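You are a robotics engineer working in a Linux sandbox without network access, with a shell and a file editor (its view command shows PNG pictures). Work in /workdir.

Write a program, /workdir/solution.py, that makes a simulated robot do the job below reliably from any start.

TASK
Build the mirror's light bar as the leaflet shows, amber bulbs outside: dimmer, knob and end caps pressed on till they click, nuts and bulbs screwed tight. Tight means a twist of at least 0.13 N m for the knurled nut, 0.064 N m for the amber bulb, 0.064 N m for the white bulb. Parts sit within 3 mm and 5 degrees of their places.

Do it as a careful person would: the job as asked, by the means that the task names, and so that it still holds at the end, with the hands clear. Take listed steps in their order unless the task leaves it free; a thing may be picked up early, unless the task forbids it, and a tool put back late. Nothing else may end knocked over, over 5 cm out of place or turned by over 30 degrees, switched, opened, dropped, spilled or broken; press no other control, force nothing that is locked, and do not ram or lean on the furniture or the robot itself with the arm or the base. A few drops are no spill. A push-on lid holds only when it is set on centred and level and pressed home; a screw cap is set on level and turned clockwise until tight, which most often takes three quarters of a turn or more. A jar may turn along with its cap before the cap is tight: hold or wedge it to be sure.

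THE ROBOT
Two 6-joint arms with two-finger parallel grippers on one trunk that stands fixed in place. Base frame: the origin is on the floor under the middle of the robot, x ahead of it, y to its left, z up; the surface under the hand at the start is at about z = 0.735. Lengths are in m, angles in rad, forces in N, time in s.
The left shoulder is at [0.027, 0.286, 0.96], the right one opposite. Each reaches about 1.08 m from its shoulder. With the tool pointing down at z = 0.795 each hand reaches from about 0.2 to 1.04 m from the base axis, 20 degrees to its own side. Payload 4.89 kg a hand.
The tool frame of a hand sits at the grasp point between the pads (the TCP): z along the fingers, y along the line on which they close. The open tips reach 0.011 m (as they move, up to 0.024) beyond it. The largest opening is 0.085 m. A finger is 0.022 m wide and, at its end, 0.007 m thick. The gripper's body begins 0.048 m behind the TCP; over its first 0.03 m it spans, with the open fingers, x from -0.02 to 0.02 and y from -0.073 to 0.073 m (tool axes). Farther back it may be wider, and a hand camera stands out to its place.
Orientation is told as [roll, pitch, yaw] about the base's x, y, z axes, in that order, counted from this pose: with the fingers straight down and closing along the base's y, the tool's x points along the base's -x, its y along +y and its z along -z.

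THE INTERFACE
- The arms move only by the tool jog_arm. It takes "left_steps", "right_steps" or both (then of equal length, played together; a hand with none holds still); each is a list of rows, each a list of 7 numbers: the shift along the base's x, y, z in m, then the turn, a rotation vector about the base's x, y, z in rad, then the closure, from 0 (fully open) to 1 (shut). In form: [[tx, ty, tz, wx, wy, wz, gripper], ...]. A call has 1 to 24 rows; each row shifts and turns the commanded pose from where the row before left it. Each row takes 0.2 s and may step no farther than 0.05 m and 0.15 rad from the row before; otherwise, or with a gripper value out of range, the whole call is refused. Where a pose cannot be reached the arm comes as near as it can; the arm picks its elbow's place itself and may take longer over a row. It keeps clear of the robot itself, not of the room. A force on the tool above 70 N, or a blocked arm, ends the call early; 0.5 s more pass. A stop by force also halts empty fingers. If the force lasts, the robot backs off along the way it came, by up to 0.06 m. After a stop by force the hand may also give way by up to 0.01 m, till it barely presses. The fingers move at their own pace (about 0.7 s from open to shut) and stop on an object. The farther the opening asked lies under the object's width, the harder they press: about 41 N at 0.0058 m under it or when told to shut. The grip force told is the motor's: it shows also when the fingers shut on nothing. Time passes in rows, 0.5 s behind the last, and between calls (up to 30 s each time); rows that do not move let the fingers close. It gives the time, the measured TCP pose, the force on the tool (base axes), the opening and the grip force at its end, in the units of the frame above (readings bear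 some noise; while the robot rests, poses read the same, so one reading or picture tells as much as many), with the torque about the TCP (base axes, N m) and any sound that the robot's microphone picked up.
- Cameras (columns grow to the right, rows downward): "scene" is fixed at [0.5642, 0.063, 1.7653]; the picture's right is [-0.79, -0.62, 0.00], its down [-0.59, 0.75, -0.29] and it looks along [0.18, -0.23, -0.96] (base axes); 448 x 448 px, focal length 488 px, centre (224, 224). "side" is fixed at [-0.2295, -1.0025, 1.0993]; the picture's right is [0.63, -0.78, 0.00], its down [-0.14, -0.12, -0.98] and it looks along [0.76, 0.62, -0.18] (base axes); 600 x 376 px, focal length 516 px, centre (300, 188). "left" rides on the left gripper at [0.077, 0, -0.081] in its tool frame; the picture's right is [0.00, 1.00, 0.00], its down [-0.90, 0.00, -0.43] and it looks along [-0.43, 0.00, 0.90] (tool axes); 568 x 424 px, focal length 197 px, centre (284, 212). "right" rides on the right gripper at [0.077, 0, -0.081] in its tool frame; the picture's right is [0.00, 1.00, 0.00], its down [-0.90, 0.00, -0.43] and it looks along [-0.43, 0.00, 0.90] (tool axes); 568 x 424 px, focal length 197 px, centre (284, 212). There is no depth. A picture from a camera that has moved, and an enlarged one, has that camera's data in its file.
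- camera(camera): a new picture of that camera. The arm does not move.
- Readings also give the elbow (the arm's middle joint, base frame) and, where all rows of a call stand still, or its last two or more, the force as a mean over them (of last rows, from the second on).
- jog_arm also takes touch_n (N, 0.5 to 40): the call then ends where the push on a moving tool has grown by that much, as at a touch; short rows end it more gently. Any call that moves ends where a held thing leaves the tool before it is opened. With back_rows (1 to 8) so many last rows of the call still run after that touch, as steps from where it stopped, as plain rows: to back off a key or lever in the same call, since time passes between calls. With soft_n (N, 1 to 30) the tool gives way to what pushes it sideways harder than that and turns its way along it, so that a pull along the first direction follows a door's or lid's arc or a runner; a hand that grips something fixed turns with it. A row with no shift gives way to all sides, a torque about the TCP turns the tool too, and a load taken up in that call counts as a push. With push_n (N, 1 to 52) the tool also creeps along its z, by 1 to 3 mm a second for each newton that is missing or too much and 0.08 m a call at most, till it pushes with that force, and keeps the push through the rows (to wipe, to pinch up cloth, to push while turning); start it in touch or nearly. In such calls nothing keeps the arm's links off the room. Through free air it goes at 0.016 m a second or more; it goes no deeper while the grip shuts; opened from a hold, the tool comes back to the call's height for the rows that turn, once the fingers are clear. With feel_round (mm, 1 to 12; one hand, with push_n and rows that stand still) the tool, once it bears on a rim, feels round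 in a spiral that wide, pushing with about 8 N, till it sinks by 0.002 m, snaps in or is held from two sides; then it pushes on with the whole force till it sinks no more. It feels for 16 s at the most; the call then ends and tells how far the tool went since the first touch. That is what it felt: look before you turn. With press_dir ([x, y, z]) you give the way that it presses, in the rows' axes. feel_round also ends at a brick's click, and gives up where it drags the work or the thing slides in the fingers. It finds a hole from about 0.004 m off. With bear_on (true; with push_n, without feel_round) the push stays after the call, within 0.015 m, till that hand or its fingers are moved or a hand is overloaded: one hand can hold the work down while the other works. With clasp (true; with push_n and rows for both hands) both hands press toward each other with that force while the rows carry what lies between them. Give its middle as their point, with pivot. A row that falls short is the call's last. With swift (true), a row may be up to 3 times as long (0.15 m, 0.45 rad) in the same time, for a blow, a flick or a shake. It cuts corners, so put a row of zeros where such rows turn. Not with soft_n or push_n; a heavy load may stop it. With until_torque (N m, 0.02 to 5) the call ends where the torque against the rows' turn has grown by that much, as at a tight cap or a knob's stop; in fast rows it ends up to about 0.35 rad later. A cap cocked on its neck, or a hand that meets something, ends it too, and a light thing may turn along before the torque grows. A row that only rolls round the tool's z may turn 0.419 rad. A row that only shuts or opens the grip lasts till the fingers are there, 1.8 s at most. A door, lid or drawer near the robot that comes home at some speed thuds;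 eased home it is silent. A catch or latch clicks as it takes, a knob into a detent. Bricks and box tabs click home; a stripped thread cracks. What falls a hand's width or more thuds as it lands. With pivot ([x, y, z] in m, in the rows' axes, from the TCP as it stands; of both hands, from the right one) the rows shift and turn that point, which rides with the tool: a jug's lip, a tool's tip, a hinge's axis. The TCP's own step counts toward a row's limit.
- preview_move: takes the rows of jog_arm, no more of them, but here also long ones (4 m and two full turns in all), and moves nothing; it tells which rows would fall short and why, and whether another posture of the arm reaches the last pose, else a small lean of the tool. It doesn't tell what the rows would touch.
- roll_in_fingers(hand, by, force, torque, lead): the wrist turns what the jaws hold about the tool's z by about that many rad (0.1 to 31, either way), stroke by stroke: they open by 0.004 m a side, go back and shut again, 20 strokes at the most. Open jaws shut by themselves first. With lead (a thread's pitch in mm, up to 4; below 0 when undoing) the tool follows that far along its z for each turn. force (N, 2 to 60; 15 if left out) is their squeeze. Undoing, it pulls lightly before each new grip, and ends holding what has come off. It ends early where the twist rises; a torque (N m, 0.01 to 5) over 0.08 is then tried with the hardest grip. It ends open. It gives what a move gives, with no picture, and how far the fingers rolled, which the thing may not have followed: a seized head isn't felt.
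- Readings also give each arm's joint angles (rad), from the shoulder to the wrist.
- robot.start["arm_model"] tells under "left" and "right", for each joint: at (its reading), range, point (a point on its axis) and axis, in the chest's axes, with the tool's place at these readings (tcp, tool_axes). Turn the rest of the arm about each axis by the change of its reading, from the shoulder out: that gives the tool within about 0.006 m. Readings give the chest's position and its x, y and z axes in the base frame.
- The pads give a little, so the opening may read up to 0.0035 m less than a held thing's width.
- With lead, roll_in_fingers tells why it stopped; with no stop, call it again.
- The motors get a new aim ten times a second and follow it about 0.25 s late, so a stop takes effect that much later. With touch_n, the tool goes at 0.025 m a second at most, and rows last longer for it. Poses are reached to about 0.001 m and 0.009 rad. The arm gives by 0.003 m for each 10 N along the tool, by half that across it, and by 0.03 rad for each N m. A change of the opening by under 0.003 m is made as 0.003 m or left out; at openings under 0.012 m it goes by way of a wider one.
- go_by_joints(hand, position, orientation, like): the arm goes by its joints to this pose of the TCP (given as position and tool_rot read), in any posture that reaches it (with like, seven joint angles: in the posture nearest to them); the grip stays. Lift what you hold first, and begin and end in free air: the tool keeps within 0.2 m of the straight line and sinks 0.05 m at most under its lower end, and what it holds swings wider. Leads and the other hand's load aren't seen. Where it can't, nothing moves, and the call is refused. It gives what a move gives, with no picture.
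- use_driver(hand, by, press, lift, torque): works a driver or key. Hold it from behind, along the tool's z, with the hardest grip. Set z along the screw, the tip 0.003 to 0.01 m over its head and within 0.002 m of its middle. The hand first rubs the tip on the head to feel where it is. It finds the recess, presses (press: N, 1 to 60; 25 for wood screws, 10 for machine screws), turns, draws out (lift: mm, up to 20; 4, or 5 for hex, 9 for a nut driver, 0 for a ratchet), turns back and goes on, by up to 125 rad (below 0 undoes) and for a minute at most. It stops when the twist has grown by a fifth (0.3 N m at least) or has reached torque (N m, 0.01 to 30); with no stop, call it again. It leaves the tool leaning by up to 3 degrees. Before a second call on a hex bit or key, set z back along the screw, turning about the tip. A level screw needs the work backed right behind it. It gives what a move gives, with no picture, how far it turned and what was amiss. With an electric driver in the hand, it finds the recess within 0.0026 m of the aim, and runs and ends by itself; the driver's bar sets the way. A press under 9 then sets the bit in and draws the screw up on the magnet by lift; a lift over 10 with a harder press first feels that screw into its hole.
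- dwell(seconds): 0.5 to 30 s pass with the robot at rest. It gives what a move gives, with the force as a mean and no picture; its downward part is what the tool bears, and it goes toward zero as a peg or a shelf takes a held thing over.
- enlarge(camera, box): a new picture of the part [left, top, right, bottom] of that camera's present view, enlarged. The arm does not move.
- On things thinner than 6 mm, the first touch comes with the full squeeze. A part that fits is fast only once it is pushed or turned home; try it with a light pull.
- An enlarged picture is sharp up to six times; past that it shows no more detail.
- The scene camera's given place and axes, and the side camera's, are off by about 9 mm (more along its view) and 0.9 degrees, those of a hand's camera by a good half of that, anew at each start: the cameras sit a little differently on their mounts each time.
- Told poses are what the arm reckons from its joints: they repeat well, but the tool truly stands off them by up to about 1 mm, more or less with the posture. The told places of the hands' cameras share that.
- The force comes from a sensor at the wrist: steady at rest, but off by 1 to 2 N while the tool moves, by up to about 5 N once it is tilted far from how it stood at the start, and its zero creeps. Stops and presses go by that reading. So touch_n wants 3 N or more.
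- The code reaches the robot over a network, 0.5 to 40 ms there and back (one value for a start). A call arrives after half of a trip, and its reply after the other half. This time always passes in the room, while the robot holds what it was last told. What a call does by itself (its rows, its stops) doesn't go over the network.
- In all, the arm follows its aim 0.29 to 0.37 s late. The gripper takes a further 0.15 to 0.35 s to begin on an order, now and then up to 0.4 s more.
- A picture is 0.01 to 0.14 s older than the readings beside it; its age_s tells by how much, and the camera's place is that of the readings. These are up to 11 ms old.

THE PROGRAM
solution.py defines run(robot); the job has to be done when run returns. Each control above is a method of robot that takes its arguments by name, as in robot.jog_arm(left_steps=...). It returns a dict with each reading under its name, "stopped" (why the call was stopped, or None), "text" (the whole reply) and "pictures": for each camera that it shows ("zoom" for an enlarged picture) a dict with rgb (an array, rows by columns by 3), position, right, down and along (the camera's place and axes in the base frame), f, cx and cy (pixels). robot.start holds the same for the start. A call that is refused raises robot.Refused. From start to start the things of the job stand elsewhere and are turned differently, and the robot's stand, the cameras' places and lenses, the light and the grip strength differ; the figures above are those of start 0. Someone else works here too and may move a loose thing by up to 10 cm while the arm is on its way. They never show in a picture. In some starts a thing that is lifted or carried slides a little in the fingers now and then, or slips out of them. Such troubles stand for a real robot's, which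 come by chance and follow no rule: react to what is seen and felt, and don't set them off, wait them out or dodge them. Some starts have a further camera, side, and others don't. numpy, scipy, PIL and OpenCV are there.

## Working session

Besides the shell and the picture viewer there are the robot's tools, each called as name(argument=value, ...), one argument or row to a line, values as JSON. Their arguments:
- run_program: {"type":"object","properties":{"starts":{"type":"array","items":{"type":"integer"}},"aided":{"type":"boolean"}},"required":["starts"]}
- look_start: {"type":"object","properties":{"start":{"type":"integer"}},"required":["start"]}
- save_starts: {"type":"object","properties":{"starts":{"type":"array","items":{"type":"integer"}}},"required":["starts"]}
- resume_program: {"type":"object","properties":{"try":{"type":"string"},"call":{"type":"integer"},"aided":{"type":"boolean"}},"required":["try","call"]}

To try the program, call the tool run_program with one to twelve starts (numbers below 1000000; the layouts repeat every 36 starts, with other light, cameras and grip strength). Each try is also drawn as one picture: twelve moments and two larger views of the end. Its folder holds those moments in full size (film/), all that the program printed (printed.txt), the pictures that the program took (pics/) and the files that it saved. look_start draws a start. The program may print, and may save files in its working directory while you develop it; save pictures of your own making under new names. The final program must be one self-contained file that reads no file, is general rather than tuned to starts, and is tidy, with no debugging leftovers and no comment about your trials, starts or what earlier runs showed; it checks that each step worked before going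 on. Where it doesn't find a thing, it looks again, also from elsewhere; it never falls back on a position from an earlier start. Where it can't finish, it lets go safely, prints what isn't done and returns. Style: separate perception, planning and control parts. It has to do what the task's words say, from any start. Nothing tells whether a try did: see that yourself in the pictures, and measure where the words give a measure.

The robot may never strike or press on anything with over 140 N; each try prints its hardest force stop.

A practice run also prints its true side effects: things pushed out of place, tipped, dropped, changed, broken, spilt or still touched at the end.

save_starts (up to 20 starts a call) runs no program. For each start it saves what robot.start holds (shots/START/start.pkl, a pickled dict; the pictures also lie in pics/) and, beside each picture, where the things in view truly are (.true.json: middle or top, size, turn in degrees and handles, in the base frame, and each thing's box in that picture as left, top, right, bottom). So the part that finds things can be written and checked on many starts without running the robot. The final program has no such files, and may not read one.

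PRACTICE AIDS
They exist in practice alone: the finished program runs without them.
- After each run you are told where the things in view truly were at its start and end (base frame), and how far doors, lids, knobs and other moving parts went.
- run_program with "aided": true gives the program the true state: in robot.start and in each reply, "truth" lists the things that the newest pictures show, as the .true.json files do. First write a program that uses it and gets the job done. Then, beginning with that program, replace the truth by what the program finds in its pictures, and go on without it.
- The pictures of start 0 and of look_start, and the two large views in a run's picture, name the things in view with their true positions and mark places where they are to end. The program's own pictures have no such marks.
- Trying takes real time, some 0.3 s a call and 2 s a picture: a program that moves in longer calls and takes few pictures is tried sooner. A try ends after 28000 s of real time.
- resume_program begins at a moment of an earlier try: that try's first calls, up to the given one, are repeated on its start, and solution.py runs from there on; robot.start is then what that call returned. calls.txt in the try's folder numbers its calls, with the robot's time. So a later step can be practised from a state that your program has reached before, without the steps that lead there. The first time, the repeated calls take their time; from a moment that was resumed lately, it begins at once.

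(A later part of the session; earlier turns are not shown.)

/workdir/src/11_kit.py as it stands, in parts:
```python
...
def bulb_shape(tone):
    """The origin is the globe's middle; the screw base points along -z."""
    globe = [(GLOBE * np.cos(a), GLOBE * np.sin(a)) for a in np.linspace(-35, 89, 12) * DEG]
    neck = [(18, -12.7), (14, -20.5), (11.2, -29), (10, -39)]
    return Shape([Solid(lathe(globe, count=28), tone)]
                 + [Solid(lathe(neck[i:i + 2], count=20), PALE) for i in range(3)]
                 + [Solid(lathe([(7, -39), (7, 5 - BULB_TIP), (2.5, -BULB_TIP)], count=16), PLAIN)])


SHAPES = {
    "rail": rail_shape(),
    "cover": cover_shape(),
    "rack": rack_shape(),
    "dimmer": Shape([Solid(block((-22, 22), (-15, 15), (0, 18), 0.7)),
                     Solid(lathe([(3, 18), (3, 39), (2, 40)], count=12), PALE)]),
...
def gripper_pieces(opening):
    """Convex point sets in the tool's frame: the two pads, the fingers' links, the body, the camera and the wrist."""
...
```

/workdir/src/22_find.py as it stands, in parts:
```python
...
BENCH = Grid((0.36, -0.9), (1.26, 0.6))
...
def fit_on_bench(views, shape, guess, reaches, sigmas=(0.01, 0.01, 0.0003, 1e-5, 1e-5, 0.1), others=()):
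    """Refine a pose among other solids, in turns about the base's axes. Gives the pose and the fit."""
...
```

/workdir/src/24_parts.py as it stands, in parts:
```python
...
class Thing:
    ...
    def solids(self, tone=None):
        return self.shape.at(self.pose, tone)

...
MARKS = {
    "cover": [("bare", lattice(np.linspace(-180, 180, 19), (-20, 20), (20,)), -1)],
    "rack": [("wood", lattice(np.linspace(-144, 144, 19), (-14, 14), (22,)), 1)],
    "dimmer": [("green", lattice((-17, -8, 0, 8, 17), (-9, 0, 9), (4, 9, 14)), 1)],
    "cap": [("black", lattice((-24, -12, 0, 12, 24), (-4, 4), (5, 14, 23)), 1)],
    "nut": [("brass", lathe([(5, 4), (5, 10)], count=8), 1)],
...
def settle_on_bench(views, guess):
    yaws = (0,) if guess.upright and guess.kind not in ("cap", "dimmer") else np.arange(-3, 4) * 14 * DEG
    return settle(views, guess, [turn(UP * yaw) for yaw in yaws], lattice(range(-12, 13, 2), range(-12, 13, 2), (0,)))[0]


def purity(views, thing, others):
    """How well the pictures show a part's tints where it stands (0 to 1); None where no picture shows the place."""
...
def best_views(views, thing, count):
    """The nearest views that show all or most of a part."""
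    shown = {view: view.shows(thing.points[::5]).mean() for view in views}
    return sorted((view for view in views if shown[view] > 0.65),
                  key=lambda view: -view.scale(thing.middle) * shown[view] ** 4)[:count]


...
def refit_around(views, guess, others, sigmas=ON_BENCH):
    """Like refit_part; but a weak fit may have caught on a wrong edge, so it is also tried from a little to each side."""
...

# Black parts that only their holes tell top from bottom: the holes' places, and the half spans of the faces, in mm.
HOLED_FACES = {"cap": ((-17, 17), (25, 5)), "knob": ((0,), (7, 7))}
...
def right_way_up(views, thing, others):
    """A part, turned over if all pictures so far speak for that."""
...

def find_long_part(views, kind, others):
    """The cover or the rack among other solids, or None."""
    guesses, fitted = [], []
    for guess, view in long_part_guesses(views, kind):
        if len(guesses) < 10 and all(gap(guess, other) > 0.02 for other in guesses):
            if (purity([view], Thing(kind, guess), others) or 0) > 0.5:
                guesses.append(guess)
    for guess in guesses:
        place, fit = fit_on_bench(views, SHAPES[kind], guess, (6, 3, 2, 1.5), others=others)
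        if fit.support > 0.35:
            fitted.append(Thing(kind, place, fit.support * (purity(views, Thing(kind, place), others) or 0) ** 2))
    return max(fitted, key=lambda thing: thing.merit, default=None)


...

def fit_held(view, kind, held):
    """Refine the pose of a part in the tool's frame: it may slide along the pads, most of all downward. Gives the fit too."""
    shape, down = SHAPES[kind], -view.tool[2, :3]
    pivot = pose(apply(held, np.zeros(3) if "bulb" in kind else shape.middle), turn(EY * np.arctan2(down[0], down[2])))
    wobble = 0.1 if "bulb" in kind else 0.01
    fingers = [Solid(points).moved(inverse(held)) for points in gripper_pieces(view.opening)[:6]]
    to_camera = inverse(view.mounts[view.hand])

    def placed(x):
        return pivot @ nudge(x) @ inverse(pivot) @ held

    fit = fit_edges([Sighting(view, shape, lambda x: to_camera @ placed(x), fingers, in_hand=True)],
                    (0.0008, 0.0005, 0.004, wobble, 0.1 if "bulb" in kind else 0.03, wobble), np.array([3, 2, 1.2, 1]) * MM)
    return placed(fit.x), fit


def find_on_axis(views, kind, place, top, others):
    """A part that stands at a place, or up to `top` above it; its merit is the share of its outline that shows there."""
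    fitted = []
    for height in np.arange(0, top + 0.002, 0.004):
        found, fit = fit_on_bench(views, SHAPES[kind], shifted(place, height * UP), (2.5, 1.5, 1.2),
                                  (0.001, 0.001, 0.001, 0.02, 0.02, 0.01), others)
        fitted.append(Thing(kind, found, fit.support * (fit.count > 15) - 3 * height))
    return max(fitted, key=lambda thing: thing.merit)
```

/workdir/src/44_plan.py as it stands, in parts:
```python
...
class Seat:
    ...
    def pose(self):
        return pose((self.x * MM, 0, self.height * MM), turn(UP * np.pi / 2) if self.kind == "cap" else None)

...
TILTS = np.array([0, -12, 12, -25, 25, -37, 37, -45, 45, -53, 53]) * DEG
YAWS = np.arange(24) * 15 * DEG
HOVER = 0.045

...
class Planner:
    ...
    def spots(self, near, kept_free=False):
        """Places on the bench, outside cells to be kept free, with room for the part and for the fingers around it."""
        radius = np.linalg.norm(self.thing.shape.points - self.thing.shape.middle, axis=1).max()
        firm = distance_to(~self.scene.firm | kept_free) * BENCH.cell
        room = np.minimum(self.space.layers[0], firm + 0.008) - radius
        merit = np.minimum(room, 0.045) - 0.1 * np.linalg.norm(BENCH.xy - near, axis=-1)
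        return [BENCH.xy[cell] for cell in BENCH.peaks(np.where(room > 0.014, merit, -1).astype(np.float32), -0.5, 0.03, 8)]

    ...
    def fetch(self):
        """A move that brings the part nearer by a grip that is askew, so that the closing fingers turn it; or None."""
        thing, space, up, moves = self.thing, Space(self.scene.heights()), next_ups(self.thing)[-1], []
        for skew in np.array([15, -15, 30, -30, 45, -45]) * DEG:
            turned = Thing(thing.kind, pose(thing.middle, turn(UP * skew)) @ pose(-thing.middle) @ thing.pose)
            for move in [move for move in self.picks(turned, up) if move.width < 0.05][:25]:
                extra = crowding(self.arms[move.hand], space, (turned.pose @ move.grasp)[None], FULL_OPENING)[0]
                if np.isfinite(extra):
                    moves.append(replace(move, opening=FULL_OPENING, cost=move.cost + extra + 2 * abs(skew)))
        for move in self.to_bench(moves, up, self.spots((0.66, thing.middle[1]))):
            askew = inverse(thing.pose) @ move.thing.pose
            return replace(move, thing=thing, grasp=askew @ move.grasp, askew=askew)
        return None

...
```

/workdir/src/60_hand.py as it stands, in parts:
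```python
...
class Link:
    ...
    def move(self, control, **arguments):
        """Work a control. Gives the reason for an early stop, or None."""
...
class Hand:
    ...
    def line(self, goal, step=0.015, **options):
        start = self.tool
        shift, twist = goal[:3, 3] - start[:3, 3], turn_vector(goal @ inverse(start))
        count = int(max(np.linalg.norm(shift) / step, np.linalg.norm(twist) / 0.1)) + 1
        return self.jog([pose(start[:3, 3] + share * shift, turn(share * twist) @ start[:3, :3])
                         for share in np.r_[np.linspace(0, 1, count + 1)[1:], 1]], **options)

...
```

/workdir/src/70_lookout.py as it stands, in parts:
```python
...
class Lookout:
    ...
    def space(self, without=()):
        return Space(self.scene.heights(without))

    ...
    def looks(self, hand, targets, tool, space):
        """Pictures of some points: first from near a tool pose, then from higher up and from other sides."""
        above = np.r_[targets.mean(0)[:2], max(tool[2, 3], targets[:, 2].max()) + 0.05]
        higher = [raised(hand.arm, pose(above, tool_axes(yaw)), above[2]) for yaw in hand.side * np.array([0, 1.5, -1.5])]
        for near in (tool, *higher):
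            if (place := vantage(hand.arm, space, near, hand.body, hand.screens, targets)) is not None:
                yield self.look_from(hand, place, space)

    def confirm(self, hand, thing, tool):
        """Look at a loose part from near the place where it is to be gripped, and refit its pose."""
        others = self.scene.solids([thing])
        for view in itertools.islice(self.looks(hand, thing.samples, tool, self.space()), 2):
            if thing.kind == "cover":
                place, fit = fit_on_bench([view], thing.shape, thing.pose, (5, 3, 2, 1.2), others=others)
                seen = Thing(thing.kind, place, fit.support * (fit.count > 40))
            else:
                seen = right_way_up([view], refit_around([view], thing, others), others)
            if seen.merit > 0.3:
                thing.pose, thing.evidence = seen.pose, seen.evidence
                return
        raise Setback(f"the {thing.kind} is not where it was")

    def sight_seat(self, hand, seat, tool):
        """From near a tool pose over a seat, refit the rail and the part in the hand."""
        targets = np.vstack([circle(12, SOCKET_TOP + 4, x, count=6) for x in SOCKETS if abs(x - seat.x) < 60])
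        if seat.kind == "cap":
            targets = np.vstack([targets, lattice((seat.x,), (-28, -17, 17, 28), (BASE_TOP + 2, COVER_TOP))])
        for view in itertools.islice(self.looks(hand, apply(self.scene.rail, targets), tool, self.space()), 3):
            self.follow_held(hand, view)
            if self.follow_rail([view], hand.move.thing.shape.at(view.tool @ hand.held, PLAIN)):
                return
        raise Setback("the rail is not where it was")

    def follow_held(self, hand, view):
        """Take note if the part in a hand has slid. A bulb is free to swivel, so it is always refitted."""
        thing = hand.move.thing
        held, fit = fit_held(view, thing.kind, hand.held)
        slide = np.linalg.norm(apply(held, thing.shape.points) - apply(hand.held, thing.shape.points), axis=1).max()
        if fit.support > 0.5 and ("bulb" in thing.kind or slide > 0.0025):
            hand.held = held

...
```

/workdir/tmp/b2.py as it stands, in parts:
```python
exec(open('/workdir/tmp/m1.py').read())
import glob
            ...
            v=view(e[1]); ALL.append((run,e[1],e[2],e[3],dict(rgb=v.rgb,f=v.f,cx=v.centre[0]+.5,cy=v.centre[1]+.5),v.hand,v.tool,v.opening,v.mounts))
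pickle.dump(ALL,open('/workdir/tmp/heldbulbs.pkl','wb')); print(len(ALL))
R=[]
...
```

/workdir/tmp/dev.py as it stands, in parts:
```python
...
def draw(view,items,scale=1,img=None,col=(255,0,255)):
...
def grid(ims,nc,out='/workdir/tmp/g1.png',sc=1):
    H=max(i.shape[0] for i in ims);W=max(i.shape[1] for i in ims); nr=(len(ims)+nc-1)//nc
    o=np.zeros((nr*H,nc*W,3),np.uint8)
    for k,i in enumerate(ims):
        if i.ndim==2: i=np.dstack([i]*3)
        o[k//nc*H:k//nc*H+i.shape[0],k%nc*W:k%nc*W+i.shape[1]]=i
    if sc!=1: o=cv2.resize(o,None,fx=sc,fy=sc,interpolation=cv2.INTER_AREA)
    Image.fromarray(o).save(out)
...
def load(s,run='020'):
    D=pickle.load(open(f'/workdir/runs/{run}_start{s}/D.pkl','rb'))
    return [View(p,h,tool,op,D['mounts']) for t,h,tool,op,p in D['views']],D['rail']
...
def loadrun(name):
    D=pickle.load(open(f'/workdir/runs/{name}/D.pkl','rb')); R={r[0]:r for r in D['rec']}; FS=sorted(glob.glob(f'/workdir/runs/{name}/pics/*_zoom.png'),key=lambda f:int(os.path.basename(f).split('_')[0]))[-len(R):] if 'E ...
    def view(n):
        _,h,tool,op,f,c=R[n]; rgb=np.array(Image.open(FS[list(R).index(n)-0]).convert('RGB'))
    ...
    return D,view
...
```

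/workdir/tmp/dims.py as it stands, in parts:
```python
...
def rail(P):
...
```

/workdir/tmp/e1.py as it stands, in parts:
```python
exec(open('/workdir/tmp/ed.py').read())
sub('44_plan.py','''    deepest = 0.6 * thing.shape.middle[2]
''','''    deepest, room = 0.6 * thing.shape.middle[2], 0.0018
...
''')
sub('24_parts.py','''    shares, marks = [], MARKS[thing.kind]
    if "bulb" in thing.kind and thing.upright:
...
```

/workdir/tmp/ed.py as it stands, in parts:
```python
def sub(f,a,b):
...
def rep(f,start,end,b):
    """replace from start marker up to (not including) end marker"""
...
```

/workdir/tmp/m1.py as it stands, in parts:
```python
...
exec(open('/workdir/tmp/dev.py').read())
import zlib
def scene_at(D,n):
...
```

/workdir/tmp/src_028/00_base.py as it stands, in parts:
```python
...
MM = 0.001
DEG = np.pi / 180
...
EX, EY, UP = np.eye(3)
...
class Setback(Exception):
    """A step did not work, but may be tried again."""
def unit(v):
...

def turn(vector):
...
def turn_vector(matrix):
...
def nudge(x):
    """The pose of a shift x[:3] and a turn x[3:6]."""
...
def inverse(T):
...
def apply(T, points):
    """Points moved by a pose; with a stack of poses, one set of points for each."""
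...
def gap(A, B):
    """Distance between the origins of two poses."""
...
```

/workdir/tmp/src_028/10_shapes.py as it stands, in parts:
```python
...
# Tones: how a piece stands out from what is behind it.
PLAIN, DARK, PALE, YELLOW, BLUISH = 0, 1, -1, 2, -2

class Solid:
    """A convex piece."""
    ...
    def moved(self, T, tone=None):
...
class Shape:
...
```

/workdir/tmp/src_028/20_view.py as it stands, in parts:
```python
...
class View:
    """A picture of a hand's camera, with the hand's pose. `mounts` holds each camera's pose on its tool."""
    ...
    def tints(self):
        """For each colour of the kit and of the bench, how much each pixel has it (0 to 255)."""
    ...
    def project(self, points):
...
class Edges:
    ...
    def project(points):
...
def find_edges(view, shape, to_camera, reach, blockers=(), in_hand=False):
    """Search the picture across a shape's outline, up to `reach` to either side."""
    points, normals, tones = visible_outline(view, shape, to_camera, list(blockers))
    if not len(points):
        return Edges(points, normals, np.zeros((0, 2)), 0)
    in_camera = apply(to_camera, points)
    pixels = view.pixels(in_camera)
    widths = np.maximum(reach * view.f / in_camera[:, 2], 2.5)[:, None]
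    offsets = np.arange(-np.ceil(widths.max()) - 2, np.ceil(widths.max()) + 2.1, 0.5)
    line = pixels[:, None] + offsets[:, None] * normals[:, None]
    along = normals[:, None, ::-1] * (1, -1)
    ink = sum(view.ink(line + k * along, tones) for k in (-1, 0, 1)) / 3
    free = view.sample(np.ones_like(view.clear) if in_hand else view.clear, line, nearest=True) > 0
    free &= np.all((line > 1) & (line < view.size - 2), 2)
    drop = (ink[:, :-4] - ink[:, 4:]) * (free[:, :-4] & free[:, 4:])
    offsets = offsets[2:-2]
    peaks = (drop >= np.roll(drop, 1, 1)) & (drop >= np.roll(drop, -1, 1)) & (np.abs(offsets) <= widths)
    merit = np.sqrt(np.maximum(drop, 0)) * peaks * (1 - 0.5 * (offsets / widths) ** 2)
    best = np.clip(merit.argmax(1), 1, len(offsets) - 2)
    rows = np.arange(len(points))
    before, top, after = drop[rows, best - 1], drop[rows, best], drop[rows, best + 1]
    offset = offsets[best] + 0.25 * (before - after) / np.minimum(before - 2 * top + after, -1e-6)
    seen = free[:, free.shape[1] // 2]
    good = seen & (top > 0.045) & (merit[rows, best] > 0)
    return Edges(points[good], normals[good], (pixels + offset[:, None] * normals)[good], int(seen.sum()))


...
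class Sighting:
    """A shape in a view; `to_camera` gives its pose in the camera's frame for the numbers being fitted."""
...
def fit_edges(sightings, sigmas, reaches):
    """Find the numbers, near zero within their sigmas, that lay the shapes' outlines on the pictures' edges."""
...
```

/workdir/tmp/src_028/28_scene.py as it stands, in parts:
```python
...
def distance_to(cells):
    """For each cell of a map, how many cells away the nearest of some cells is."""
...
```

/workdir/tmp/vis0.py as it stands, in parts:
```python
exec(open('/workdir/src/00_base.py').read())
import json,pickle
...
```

View /workdir/tmp/g1.png

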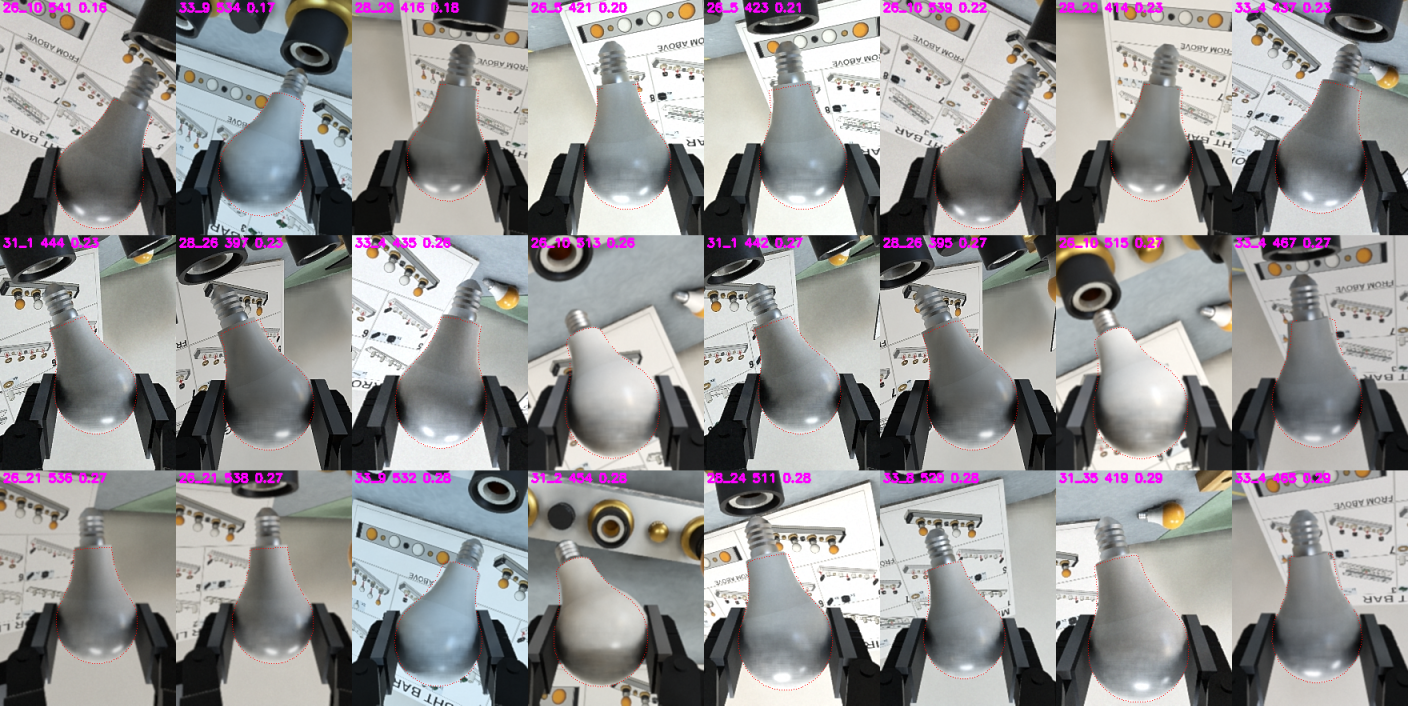

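```bash
cd /workdir && cat > tmp/e.py <<'E'
exec(open('/workdir/tmp/ed.py').read())
sub('10_shapes.py','PLAIN, DARK, PALE, YELLOW, BLUISH = 0, 1, -1, 2, -2','PLAIN, DARK, PALE, YELLOW, BLUISH, DARK_OR_PALE = 0, 1, -1, 2, -2, 3')
sub('20_view.py','''    offsets = offsets[2:-2]
''','''    drop[tones == DARK_OR_PALE] = np.abs(drop[tones == DARK_OR_PALE])
    offsets = offsets[2:-2]
''')
rep('24_parts.py','def fit_held','def find_on_axis','''def fit_held(view, kind, held):
    """Refine the pose of a part in the tool's frame: it may slide along the pads, most of all downward. Gives the fit too."""
    shape, down, wobble = SHAPES[kind], -view.tool[2, :3], (0.01, 0.03, 0.01)
    pivot = pose(apply(held, shape.middle), turn(EY * np.arctan2(down[0], down[2])))
    if "bulb" in kind:  # it swivels on its globe, and in the hand's shade its white may look dark
        pivot[:3, 3], wobble = held[:3, 3], (0.1, 0.1, 0.1)
        shape = Shape([solid.moved(pose(), YELLOW if solid.tone == YELLOW else DARK_OR_PALE) for solid in shape.solids])
    fingers = [Solid(points).moved(inverse(held)) for points in gripper_pieces(view.opening)[:6]]
    to_camera = inverse(view.mounts[view.hand])

    def placed(x):
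        return pivot @ nudge(x) @ inverse(pivot) @ held

    fit = fit_edges([Sighting(view, shape, lambda x: to_camera @ placed(x), fingers, in_hand=True)],
                    (0.0008, 0.0005, 0.004, *wobble), np.array([3, 2, 1.2, 1]) * MM)
    return placed(fit.x), fit


def find_held(view, kind, held):
    """Like fit_held; but a bulb that fits poorly is also sought swivelled in all directions."""
    best = fit_held(view, kind, held)
    if "bulb" in kind and best[1].support < 0.7:
        swivels = [turn(turn(UP * yaw) @ EX * angle * DEG) for angle in (12, 24, 36, 50) for yaw in np.arange(8) * 45 * DEG]
        other = max((fit_held(view, kind, held @ pose(axes=axes)) for axes in swivels), key=lambda pair: pair[1].support)
        if other[1].support > best[1].support + 0.12:
            return other
    return best


''')
sub('70_lookout.py','held, fit = fit_held(view, thing.kind, hand.held)','held, fit = find_held(view, thing.kind, hand.held)')
E
python3 tmp/e.py; cat > tmp/b3.py <<'E'
exec(open('/workdir/tmp/m1.py').read())
cv2.setNumThreads(1)
ALL=pickle.load(open('/workdir/tmp/heldbulbs.pkl','rb'))
def job(i):
    run,n,kind,held,p,h,tool,op,m=ALL[i]
    v=View(p,h,tool,op,m); T0,f0=fit_held(v,kind,held); T,fit=find_held(v,kind,held); tip=(0,0,-0.06)
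    return (fit.support,f0.support,np.linalg.norm(apply(T,tip)-apply(held,tip))/MM,i,T,(apply(T,tip)-apply(held,tip))/MM)
import multiprocessing as mp
t0=time.time(); R=mp.Pool(2).map(job,range(len(ALL))); print(time.time()-t0)
for k in('white','amber'): print(k,np.histogram([r[0] for r in R if k in ALL[r[3]][2]],np.arange(11)/10)[0], 'tip move pct',np.percentile([r[2] for r in R if k in ALL[r[3]][2]],[50,75,90,97]).round(1))
ims=[]
for s,s0,d,i,T,dv in sorted(R,key=lambda r:-r[2])[:16]+sorted(R,key=lambda r:r[0])[:8]:
    run,n,kind,held,p,h,tool,op,m=ALL[i]; v=View(p,h,tool,op,m); sh=Shape([x.moved(pose(),3) for x in SHAPES[kind].solids])
    im=draw(v,[(sh,v.tool@T)],col=(255,0,0))[110:404,174:394].copy(); cv2.putText(im,f'{run[1:3]}_{run[9:]} {n} {s0:.2f} {s:.2f} {d:.0f}',(3,14),0,0.5,(255,0,255),2); ims.append(im)
grid(ims,8,sc=0.85)
E
python3 tmp/b3.py
```

```text
13.368937492370605
white [ 0  0  0  0  1  1 12 49 59  9] tip move pct [ 2.3  3.5  5.2 25.6]
amber [ 0  0  0  0  0  1  0 34 85  6] tip move pct [1.9 4.5 5.4 6.3]
```

View /workdir/tmp/g1.png

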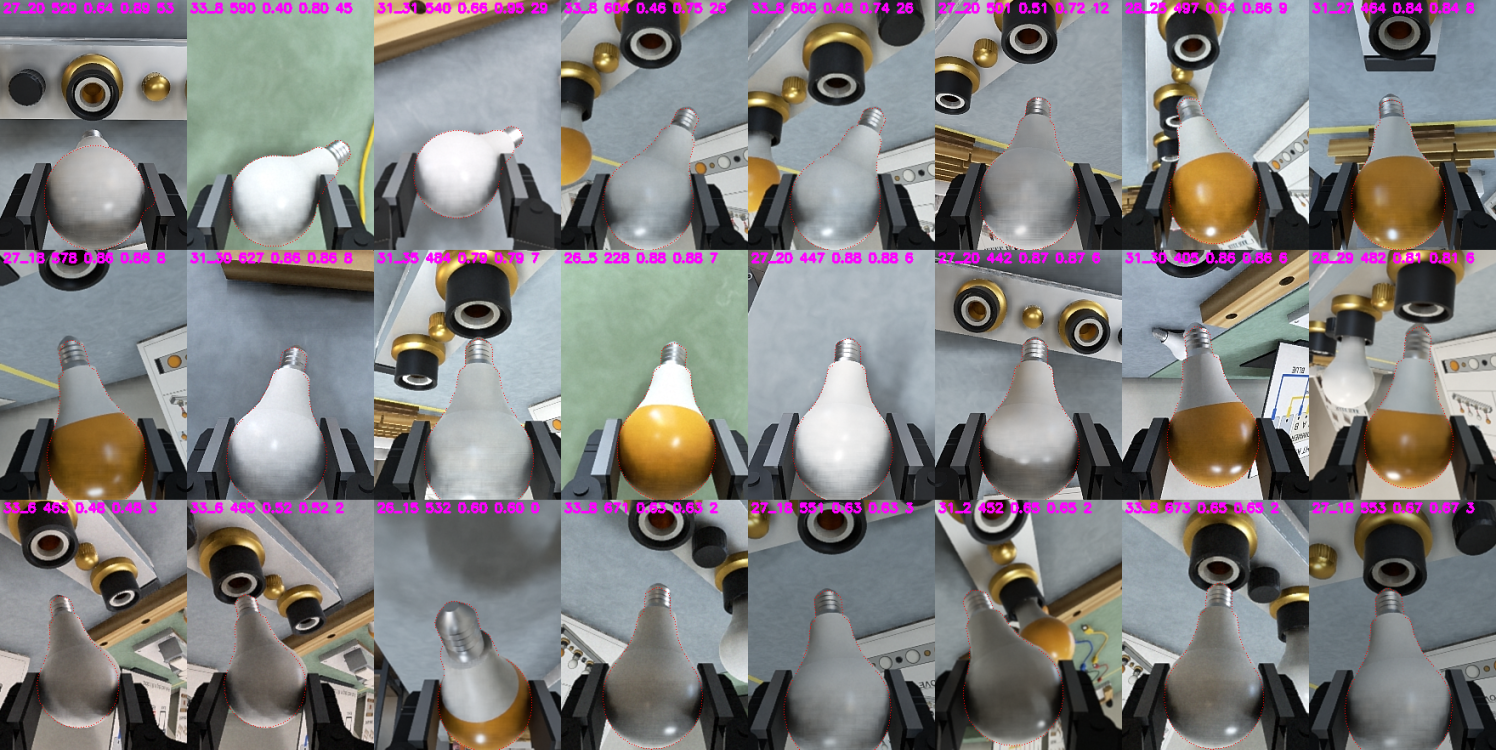

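```bash
cd /workdir && cat > tmp/e.py <<'E'
exec(open('/workdir/tmp/ed.py').read())
rep('24_parts.py','def find_held','def find_on_axis','''def find_held(view, kind, held):
    """Like fit_held; but a bulb that fits poorly is also sought swivelled in all directions."""
    first = fit_held(view, kind, held)
    if "bulb" not in kind or first[1].support > 0.7:
        return first
    swivels = [turn(turn(UP * yaw) @ EX * angle * DEG) for angle in (12, 24, 36, 50) for yaw in YAWS[::3]]
    return max([first] + [fit_held(view, kind, held @ pose(axes=axes)) for axes in swivels],
               key=lambda pair: pair[1].support * pair[1].count * (1.4 if pair is first else 1))


''')
sub('44_plan.py','YAWS = np.arange(24) * 15 * DEG\n','')
sub('00_base.py','HANDS = ','YAWS = np.arange(24) * 15 * DEG\nHANDS = ')
E
python3 tmp/e.py; cat >> tmp/b3.py <<'E'
print([(ALL[r[3]][:2],round(r[2])) for r in sorted(R,key=lambda r:-r[2])[:8]])
G={}
for s,s0,d,i,T,dv in R:
    run,n,kind,held,p,h,tool,op,m=ALL[i]
    if i and ALL[i-1][0]==run and n-ALL[i-1][1]<=4 or d>15: continue
    a=round(np.degrees(np.arctan2(held[0,2],-held[2,2]))/25)*25
    G.setdefault((a,kind[0]),[]).append(np.r_[tool[:3,:3]@dv,dv,(T-held)[:3,3]/MM])
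np.set_printoptions(precision=1)
for k in sorted(G): print(k,len(G[k]),'tip base',np.mean(G[k],0)[:3],np.std(G[k],0)[:3],'tip tool',np.mean(G[k],0)[3:6],'globe',np.mean(G[k],0)[6:])
E
python3 tmp/b3.py
```

```text
12.441771507263184
white [ 0  0  0  0  0  2 12 49 59  9] tip move pct [ 2.3  3.5  5.2 25.6]
amber [ 0  0  0  0  0  1  0 34 85  6] tip move pct [1.9 4.5 5.4 6.3]
[(('033_start8', 590), 45), (('027_start20', 529), 38), (('031_start31', 540), 29), (('033_start8', 604), 26), (('033_start8', 606), 26), (('027_start20', 501), 12), (('028_start25', 497), 9), (('031_start27', 464), 8)]
(-125, 'a') 1 tip base [0.6 0.8 2.4] [0. 0. 0.] tip tool [-1.   0.6 -2.3] globe [ 0.1 -0.4  0.1]
(-100, 'a') 7 tip base [ 0.4 -1.1 -3.3] [1.2 0.9 2.4] tip tool [ 0.2 -0.   3.5] globe [0.1 0.2 0.5]
(-75, 'a') 11 tip base [ 2.  -0.3 -0.5] [1.6 3.3 1. ] tip tool [-1.5  0.   3.9] globe [ 0.4  0.2 -0.1]
(-75, 'w') 12 tip base [ 2.5  0.6 -0.9] [1.6 1.2 0.4] tip tool [0.  0.2 2.8] globe [ 1.  -0.   0.4]
(-50, 'a') 15 tip base [ 2.8 -2.   0.3] [1.5 3.6 0.4] tip tool [-3.4 -0.1  3.6] globe [ 0.3  0.1 -0.3]
(-50, 'w') 14 tip base [-0.  -0.5 -0.5] [1.7 1.  0.4] tip tool [ 0.2 -0.3  0.5] globe [ 0.6 -0.1  0.2]
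(-25, 'a') 25 tip base [ 1.6 -0.4  0.3] [3.  3.1 0.5] tip tool [-3.2 -0.1  1.7] globe [ 0.5  0.1 -0.6]
(-25, 'w') 24 tip base [ 0.6 -0.2 -0.2] [2.4 1.8 0.8] tip tool [-0.5  0.3  0.8] globe [0.4 0.1 0.2]
(0, 'a') 6 tip base [-0.1  0.5  0.7] [0.5 0.1 0.5] tip tool [ 0.2  0.5 -0.7] globe [ 0.7  0.4 -0.7]
(0, 'w') 6 tip base [-0.1  0.1  1.2] [0.5 0.7 0.6] tip tool [ 0.3  0.  -1.2] globe [ 1.2 -0.1 -1.1]
```

```bash
cd /workdir && cat > tmp/b4.py <<'E'
exec(open('/workdir/tmp/m1.py').read())
ALL=pickle.load(open('/workdir/tmp/heldbulbs.pkl','rb')); ims=[]; want={'a':3,'w':1}
for i,(run,n,kind,held,p,h,tool,op,m) in enumerate(ALL):
    if i and ALL[i-1][0]==run and n-ALL[i-1][1]<=4: continue
    a=round(np.degrees(np.arctan2(held[0,2],-held[2,2]))/25)*25
    if (a in(-25,-50) and want[kind[0]]>0 and run[:3]=='033') or (run,n)==('027_start20',529):
        want[kind[0]]-=1; v=View(p,h,tool,op,m); T,fit=find_held(v,kind,held); print(run,n,(fit.x[3:]/DEG).round(1),fit.support)
        sh=Shape([x.moved(pose(),2 if x.tone==2 else 3) for x in SHAPES[kind].solids])
        im=draw(v,[(sh,v.tool@held)],scale=3,col=(0,0,255)); im=draw(v,[(sh,v.tool@T)],scale=3,img=im,col=(255,0,0)); ims.append(im[570:1170,660:1050])
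grid(ims,4)
E
python3 tmp/b4.py
```

```text
027_start20 529 [-1.5 -2.2 -2. ] 0.8852459016393442
033_start3 469 [-0.5 -6.1  0.1] 0.8160919540229885
033_start4 496 [-1.  -4.8  1. ] 0.8022598870056498
033_start6 493 [ 0.7 -4.7 -2.5] 0.84
```

View /workdir/tmp/g1.png

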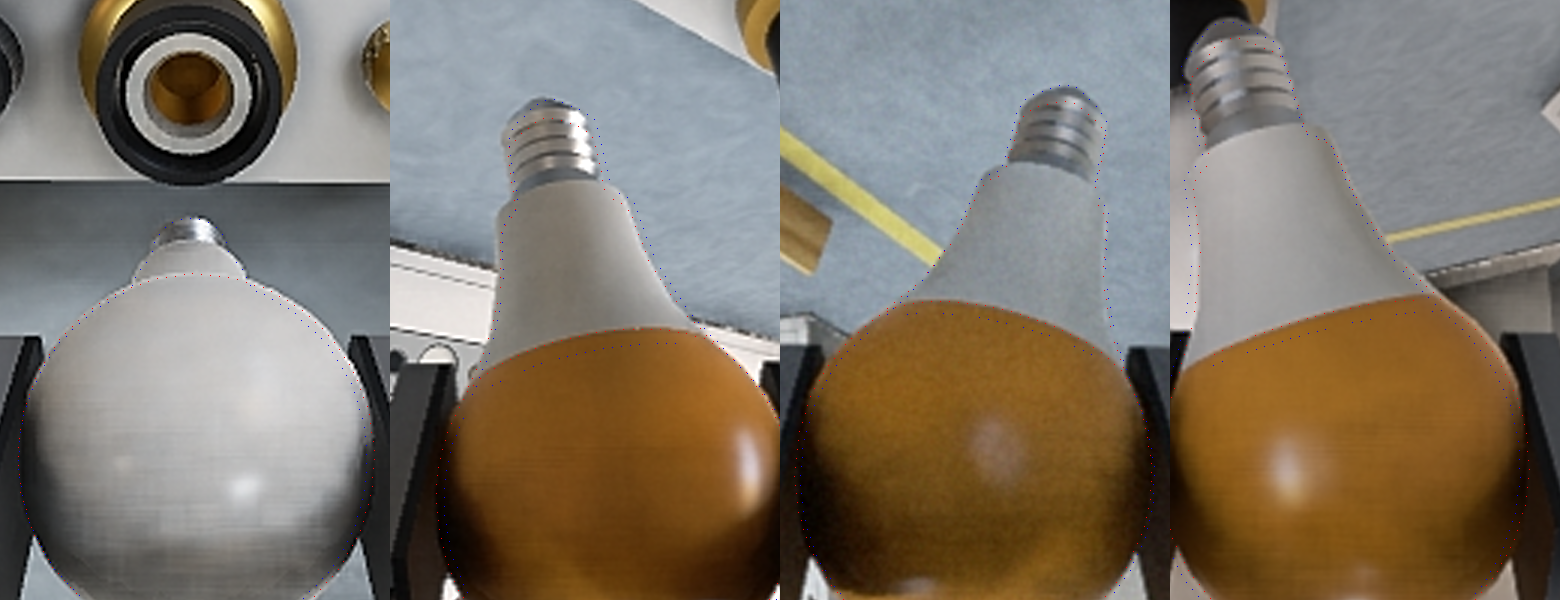

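```bash
cd /workdir && cat > tmp/e.py <<'E'
exec(open('/workdir/tmp/ed.py').read())
rep('24_parts.py','def find_held','def find_on_axis','''def find_held(view, kind, held):
    """Like fit_held; but a bulb that fits poorly is also sought swivelled in any way that leaves its neck in sight."""
    first = fit_held(view, kind, held)
    if "bulb" not in kind or first[1].support > 0.7:
        return first
    swivels = [turn(turn(UP * yaw) @ EX * angle * DEG) for angle in (12, 24, 36, 50) for yaw in YAWS[::3]]
    others = [fit_held(view, kind, held @ pose(axes=axes)) for axes in swivels]
    sight = unit((held - view.mounts[view.hand])[:3, 3])
    return max([first] + [pair for pair in others if abs(pair[0][:3, 2] @ sight) < 0.75],
               key=lambda pair: pair[1].support * pair[1].count * (1.4 if pair is first else 1))


''')
sub('11_kit.py','np.linspace(-35, 89, 12)','np.linspace(-40, 89, 12)')
sub('11_kit.py','neck = [(18, -12.7), (14, -20.5)','neck = [(16.9, -14.1), (13.8, -20.5)')
E
python3 tmp/e.py; python3 tmp/b3.py
```

```text
17.465235471725464
white [ 0  0  0  0  0  1 16 51 50 13] tip move pct [ 2.2  3.6  5.1 13. ]
amber [ 0  0  0  0  0  0  1 33 74 18] tip move pct [1.6 4.  4.9 5.9]
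[(('033_start8', 590), 45), (('031_start31', 540), 29), (('033_start8', 604), 26), (('033_start8', 606), 26), (('027_start20', 501), 12), (('028_start25', 497), 8), (('031_start30', 627), 8), (('031_start35', 484), 7)]
(-125, 'a') 1 tip base [1.2 1.7 3.1] [0. 0. 0.] tip tool [-0.7  1.  -3.5] globe [ 0.7 -0.4 -0.4]
(-100, 'a') 7 tip base [0.5 0.6 0.6] [1.  1.1 1.6] tip tool [ 0.1  0.3 -1. ] globe [0.4 0.2 0.2]
(-75, 'a') 11 tip base [ 0.4 -0.2  0.1] [0.8 0.6 0.9] tip tool [-0.1 -0.1  0.2] globe [0.1 0.2 0.1]
(-75, 'w') 12 tip base [ 2.4  0.6 -0.9] [2.  1.2 0.5] tip tool [0.  0.3 2.7] globe [1.  0.  0.3]
(-50, 'a') 15 tip base [ 0.3 -0.3  0.2] [0.6 1.3 0.4] tip tool [-0.4 -0.3  0.2] globe [ 0.1  0.1 -0.2]
(-50, 'w') 14 tip base [ 0.1 -0.4 -0.5] [1.7 0.9 0.5] tip tool [ 0.3 -0.4  0.6] globe [ 0.7 -0.   0.3]
(-25, 'a') 25 tip base [-0.  -0.1  0.3] [2.4 1.1 0.5] tip tool [-0.8 -0.1  0.1] globe [ 0.2  0.1 -0.4]
(-25, 'w') 24 tip base [ 0.6 -0.1 -0.2] [2.3 1.8 0.8] tip tool [-0.6  0.3  0.8] globe [0.5 0.1 0.1]
(0, 'a') 6 tip base [-0.1  0.5  0.7] [0.6 0.1 0.4] tip tool [ 0.2  0.5 -0.7] globe [ 0.7  0.4 -0.8]
(0, 'w') 7 tip base [-0.3  0.1  1.2] [0.6 0.6 0.5] tip tool [ 0.4 -0.  -1.2] globe [ 1.2 -0.  -1.2]
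```

```bash
cd /workdir && cat > tmp/e.py <<'E'
exec(open('/workdir/tmp/ed.py').read())
sub('24_parts.py','held[:3, 3], (0.1, 0.1, 0.1)','held[:3, 3], (0.05, 0.04, 0.05)')
sub('44_plan.py','''            return replace(move, thing=thing, grasp=askew @ move.grasp, askew=askew)
''','''            move = replace(move, thing=thing, grasp=askew @ move.grasp)
            return replace(move, goal=move.goal @ inverse(askew)) if "bulb" in thing.kind else replace(move, askew=askew)
''')
sub('44_plan.py','''"""A move that brings the part nearer by a grip that is askew, so that the closing fingers turn it; or None."""''',
'''"""A move that brings the part nearer by a grip that is askew, or None. The fingers turn all but a globe in line."""''')
sub('44_plan.py','''        firm = distance_to(~self.scene.firm | kept_free) * BENCH.cell
''','''        next_door = self.scene.wary & (np.abs(BENCH.xy[..., 1] - self.scene.rail[1, 3]) > 0.4)
        firm = distance_to(~self.scene.firm | kept_free | next_door) * BENCH.cell
''')
sub('70_lookout.py','''                seen = right_way_up([view], refit_around([view], thing, others), others)
''','''                seen = right_way_up([view], refit_nearby(view, thing, others), others)
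''')
sub('24_parts.py','''# Black parts that only their holes''','''def refit_nearby(view, thing, others):
    """A known part in a new picture. If it fits poorly where it was, it may have been nudged or have rolled."""
    best = refit_around([view], thing, others)
    if best.merit < 0.5 and best_views([view], thing, 1):
        moved = refit_around([view], replace(thing, pose=settle_on_bench([view], thing).pose), others)
        if moved.merit > max(best.merit + 0.12, 0.4):
            return moved
    return best


# Black parts that only their holes''')
E
python3 tmp/e.py; cat > tmp/c3.py <<'E'
exec(open('/workdir/tmp/m1.py').read())
cv2.setNumThreads(1)
def job(run):
    D,view=loadrun(run); out=[]; M=[]
    for e in D['ev']:
        if e[0]!='part': continue
        sc,st=scene_at(D,max(k for k in D['states'] if k<e[1]))
        me=[t for t in sc.loose if t.kind==e[2] and gap(t.pose,e[3])<0.002]
        if not me: continue
        others=sc.solids(me); v=view(e[1]); a=refit_around([v],Thing(e[2],e[3]),others); b=refit_nearby(v,Thing(e[2],e[3]),others); M.append((e[2],b.merit))
        if gap(a.pose,b.pose)>1e-5 or b.merit<0.35: out.append(f'{e[1]} {e[2]} {a.merit:.2f}->{b.merit:.2f} d {gap(a.pose,b.pose)/MM:.1f} {np.linalg.norm(turn_vector(a.pose@inverse(b.pose)))/DEG:.0f}deg')
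    return run+' '+'; '.join(out)
import multiprocessing as mp
for r in mp.Pool(2).imap(job,sys.argv[1:]): print(r,flush=True)
E
python3 tmp/c3.py $(cd runs; ls -d 028_start* 031_start* 033_start*)
```

```text
028_start24 
028_start25 
028_start26 
028_start27 
028_start28 381 white bulb 0.32->0.32 d 0.0 0deg; 411 white bulb 0.34->0.34 d 0.0 0deg
028_start29 506 white bulb 0.18->0.18 d 0.0 0deg; 508 white bulb 0.34->0.34 d 0.0 0deg
031_start1 
031_start2 312 sleeve 0.00->0.00 d 0.0 0deg; 314 sleeve 0.00->0.00 d 0.0 0deg
031_start27 
031_start30 
031_start31 392 amber bulb 0.33->0.33 d 0.0 0deg; 423 white bulb 0.21->0.21 d 0.0 0deg; 425 white bulb 0.31->0.31 d 0.0 0deg
031_start35 
033_start3 
033_start4 156 cap 0.29->0.29 d 0.0 0deg; 203 cap 0.35->0.35 d 0.0 0deg; 459 white bulb 0.34->0.34 d 0.0 0deg
033_start6 210 cap 0.00->0.00 d 0.0 0deg; 212 cap 0.00->0.00 d 0.0 0deg
033_start7 207 knob 0.00->0.00 d 0.0 0deg; 209 knob 0.00->0.00 d 0.0 0deg
033_start8 597 white bulb 0.31->0.50 d 0.4 44deg
033_start9 453 amber bulb 0.10->0.46 d 10.4 9deg
```

```bash
cd /workdir && cat > tmp/c4.py <<'E'
exec(open('/workdir/tmp/m1.py').read())
ims=[]
for a in sys.argv[1:]:
    run,n=a.split(':'); run=run.replace('_','_start'); n=int(n); D,view=loadrun(run); e=[e for e in D['ev'] if e[0]=='part' and e[1]==n][0]
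    sc,st=scene_at(D,max(k for k in D['states'] if k<n)); me=[t for t in sc.loose if t.kind==e[2] and gap(t.pose,e[3])<0.002]; others=sc.solids(me); v=view(n)
    b=refit_nearby(v,Thing(e[2],e[3]),others); pu=purity([v],b,others) or 0
    c=np.clip(v.project(b.middle).astype(int),80,v.size-80); cut=lambda im:im[c[1]-80:c[1]+80,c[0]-80:c[0]+80]
    im=cut(draw(v,[(b.shape,b.pose)],col=(255,0,0))).copy(); cv2.putText(im,f'{b.merit:.2f} pu {pu:.2f}',(3,14),0,0.5,(255,0,255),2)
    ims.append(np.vstack([im,np.dstack([cut(v.tints[MARKS[e[2]][0][0]])]*3)]))
grid(ims,10)
E
python3 tmp/c4.py 028_29:506 028_29:508 031_31:423 031_31:425 031_31:392 028_28:381 028_28:411 033_4:459 033_4:156 033_4:203
```

```text
(no output)
```

View /workdir/tmp/g1.png

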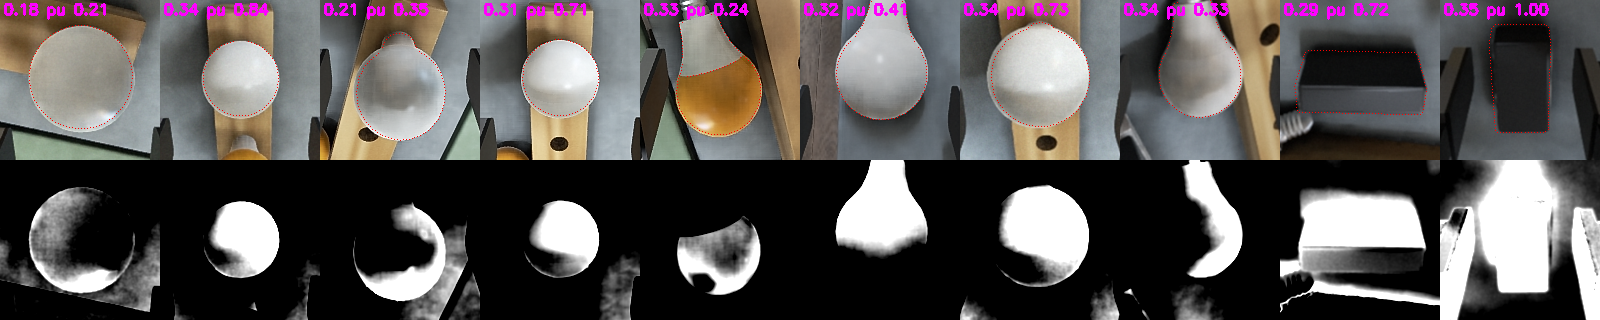

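```bash
cd /workdir && cat > tmp/e.py <<'E'
exec(open('/workdir/tmp/ed.py').read())
rep('70_lookout.py','    def confirm(','    def sight_seat','''    def confirm(self, hand, thing, tool):
        """Look at a loose part from near the place where it is to be gripped, or else from higher up, and refit its pose."""
        others, best = self.scene.solids([thing]), replace(thing, merit=0.0)
        for view in self.looks(hand, thing.samples, tool, self.space()):
            best = max(best, refit_nearby(view, thing, others), key=lambda seen: seen.merit)
            if best.merit > 0.33:
                break
        if best.merit < 0.22:
            raise Setback(f"the {thing.kind} is not where it was")
        thing.pose, thing.evidence = best.pose, best.evidence

''')
rep('24_parts.py','def refit_nearby','# Black parts that only','')
sub('24_parts.py','''def find_long_part(''','''def refit_nearby(view, thing, others):
    """A known part in a new picture. If it fits poorly where it was, it may have been nudged or have rolled."""
    if thing.kind == "cover":
        place, fit = fit_on_bench([view], thing.shape, thing.pose, (5, 3, 2, 1.2), others=others)
        return Thing(thing.kind, place, (fit.support - 0.1) * (fit.count > 40))
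    best = refit_around([view], thing, others)
    if best.merit < 0.5 and best_views([view], thing, 1):
        moved = refit_around([view], replace(thing, pose=settle_on_bench([view], thing).pose), others)
        best = moved if moved.merit > max(best.merit + 0.12, 0.4) else best
    return right_way_up([view], best, others)


def find_long_part(''')
E
python3 tmp/e.py; cat tmp/p1.py | head -30; timeout 560 python3 tmp/p1.py 2>&1 | cut -c1-220 | tail -14
```

```text
exec(open('/workdir/tmp/dev.py').read())
def job(s):
    views,sc=load3(s); sc.clutter,sc.firm=pickle.load(open('tmp/maps.pkl','rb'))[s]
    for t in sc.loose: t.pose=right_way_up(views,t,sc.solids([t])).pose
    del views
    st=pickle.load(open(f'shots/{s}/start.pkl','rb')); arms={h:Arm(st,h) for h in HANDS}; out=[]; T0=time.time()
    for step in LEAFLET:
        seats=list(step)
        for k in range(14):
            if not seats: break
            m=next_move(arms,sc,seats,0)
            if m is None: out.append(f'FAIL{[x.kind for x in seats]}'); break
            th=m.thing; tp=th.pose@m.grasp; tq=m.goal@m.grasp
            tl=lambda T:f'{angle_between(T[:3,2],-UP)/DEG:.0f}'
            if m.cost>3 or not m.seat: out.append(th.kind[:3]+f':{m.hand[0].upper()}{m.cost:.1f}'+(f'({tl(tp)},{tl(tq)})' if tl(tp)+tl(tq)!='00' else '')+('n' if m.opening-m.width<0.01 else '')+(f'skew{np.linalg.norm(turn_vector(m.askew))/DEG:.0f}' if m.opening==FULL_OPENING else '')+('' if m.seat else f'pull{gap(m.goal,th.pose):.2f}' if m.pulled else '>'))
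            if m.seat: seats.remove(m.seat); sc.loose.remove(th); sc.built.append(Thing(th.kind,m.seat.pose))
            else: th.pose=m.goal
    return f'{s} {time.time()-T0:.0f}s '+' '.join(out)
import multiprocessing as mp
cv2.setNumThreads(1)
for r in mp.Pool(2).imap(job,list(map(int,sys.argv[1:])) or SET): print(r,flush=True)
0 31s dim:R3.4(45,45)> cap:R5.0(45,45)> amb:R0.3(12,11)> cap:R4.5(45,45)> whi:L4.1(37,36)
5 32s dim:R3.4(45,45)> cap:R6.5> cap:R4.9(53,37)> kno:R2.5(12,12)> amb:L2.3(25,49)> cap:R6.3(45,45)>
9 37s dim:R3.4(45,45)> cap:R6.9(12,12)> cap:L6.9> cap:R5.0(45,45)> cap:R4.9(53,37)> amb:R3.4(48,38)
10 38s dim:R4.8> dim:R3.3(45,45)> cap:L3.1(25,25)> cap:R6.3> cap:R5.0(45,45)> whi:L3.4(0,71)n amb:L5.2(41,38)>
12 38s dim:R7.1(37,53)> nut:R2.2(12,12)> cap:R4.9(53,37)> cap:R6.8(12,12)> cap:L4.7(45,45)>
15 34s dim:R3.4(45,45)> cov:R-3.6(25,25)skew0pull0.04 cap:R6.4(37,53)> cap:L8.9(12,12)n> cap:L5.1(53,37)> amb:L3.9(37,34)> amb:L5.1(22,19)n> whi:L3.1(30,57)
16 40s dim:R3.5(45,45)> sle:R0.2(12,12)> cov:R-2.6(25,25)skew0pull0.04 cap:R0.3> kno:R0.8(12,12)> cov:L-0.9(35,35)skew0pull0.03 cov:R-1.3(25,25)skew0pull0.03 cap:R6.9(37,53)> cap:L6.2> cap:R4.5(53,37)> amb:L5.0(30,69)
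21 29s dim:R3.3(45,45)> cap:R6.9> cap:R4.9(53,37)> cap:L3.9(37,37)skew30> cap:L5.0(45,45)> whi:L3.1(28,69) amb:L3.3(28,66)
26 29s dim:R4.9> dim:R3.4(45,45)>
32 32s dim:R3.3(37,53)> cap:R8.3(12,12)> cap:R5.8(45,45)> whi:L3.5(37,38)
33 39s dim:R3.4(45,45)> cap:L8.5(25,25)> cap:R6.9> cap:R5.1(53,37)> cap:L5.7(53,37)>
34 32s dim:R4.9> dim:R3.4(45,45)> cap:R7.1> cap:L7.8(25,25)> cap:R4.9(53,37)> cap:R5.0(45,45)>
```

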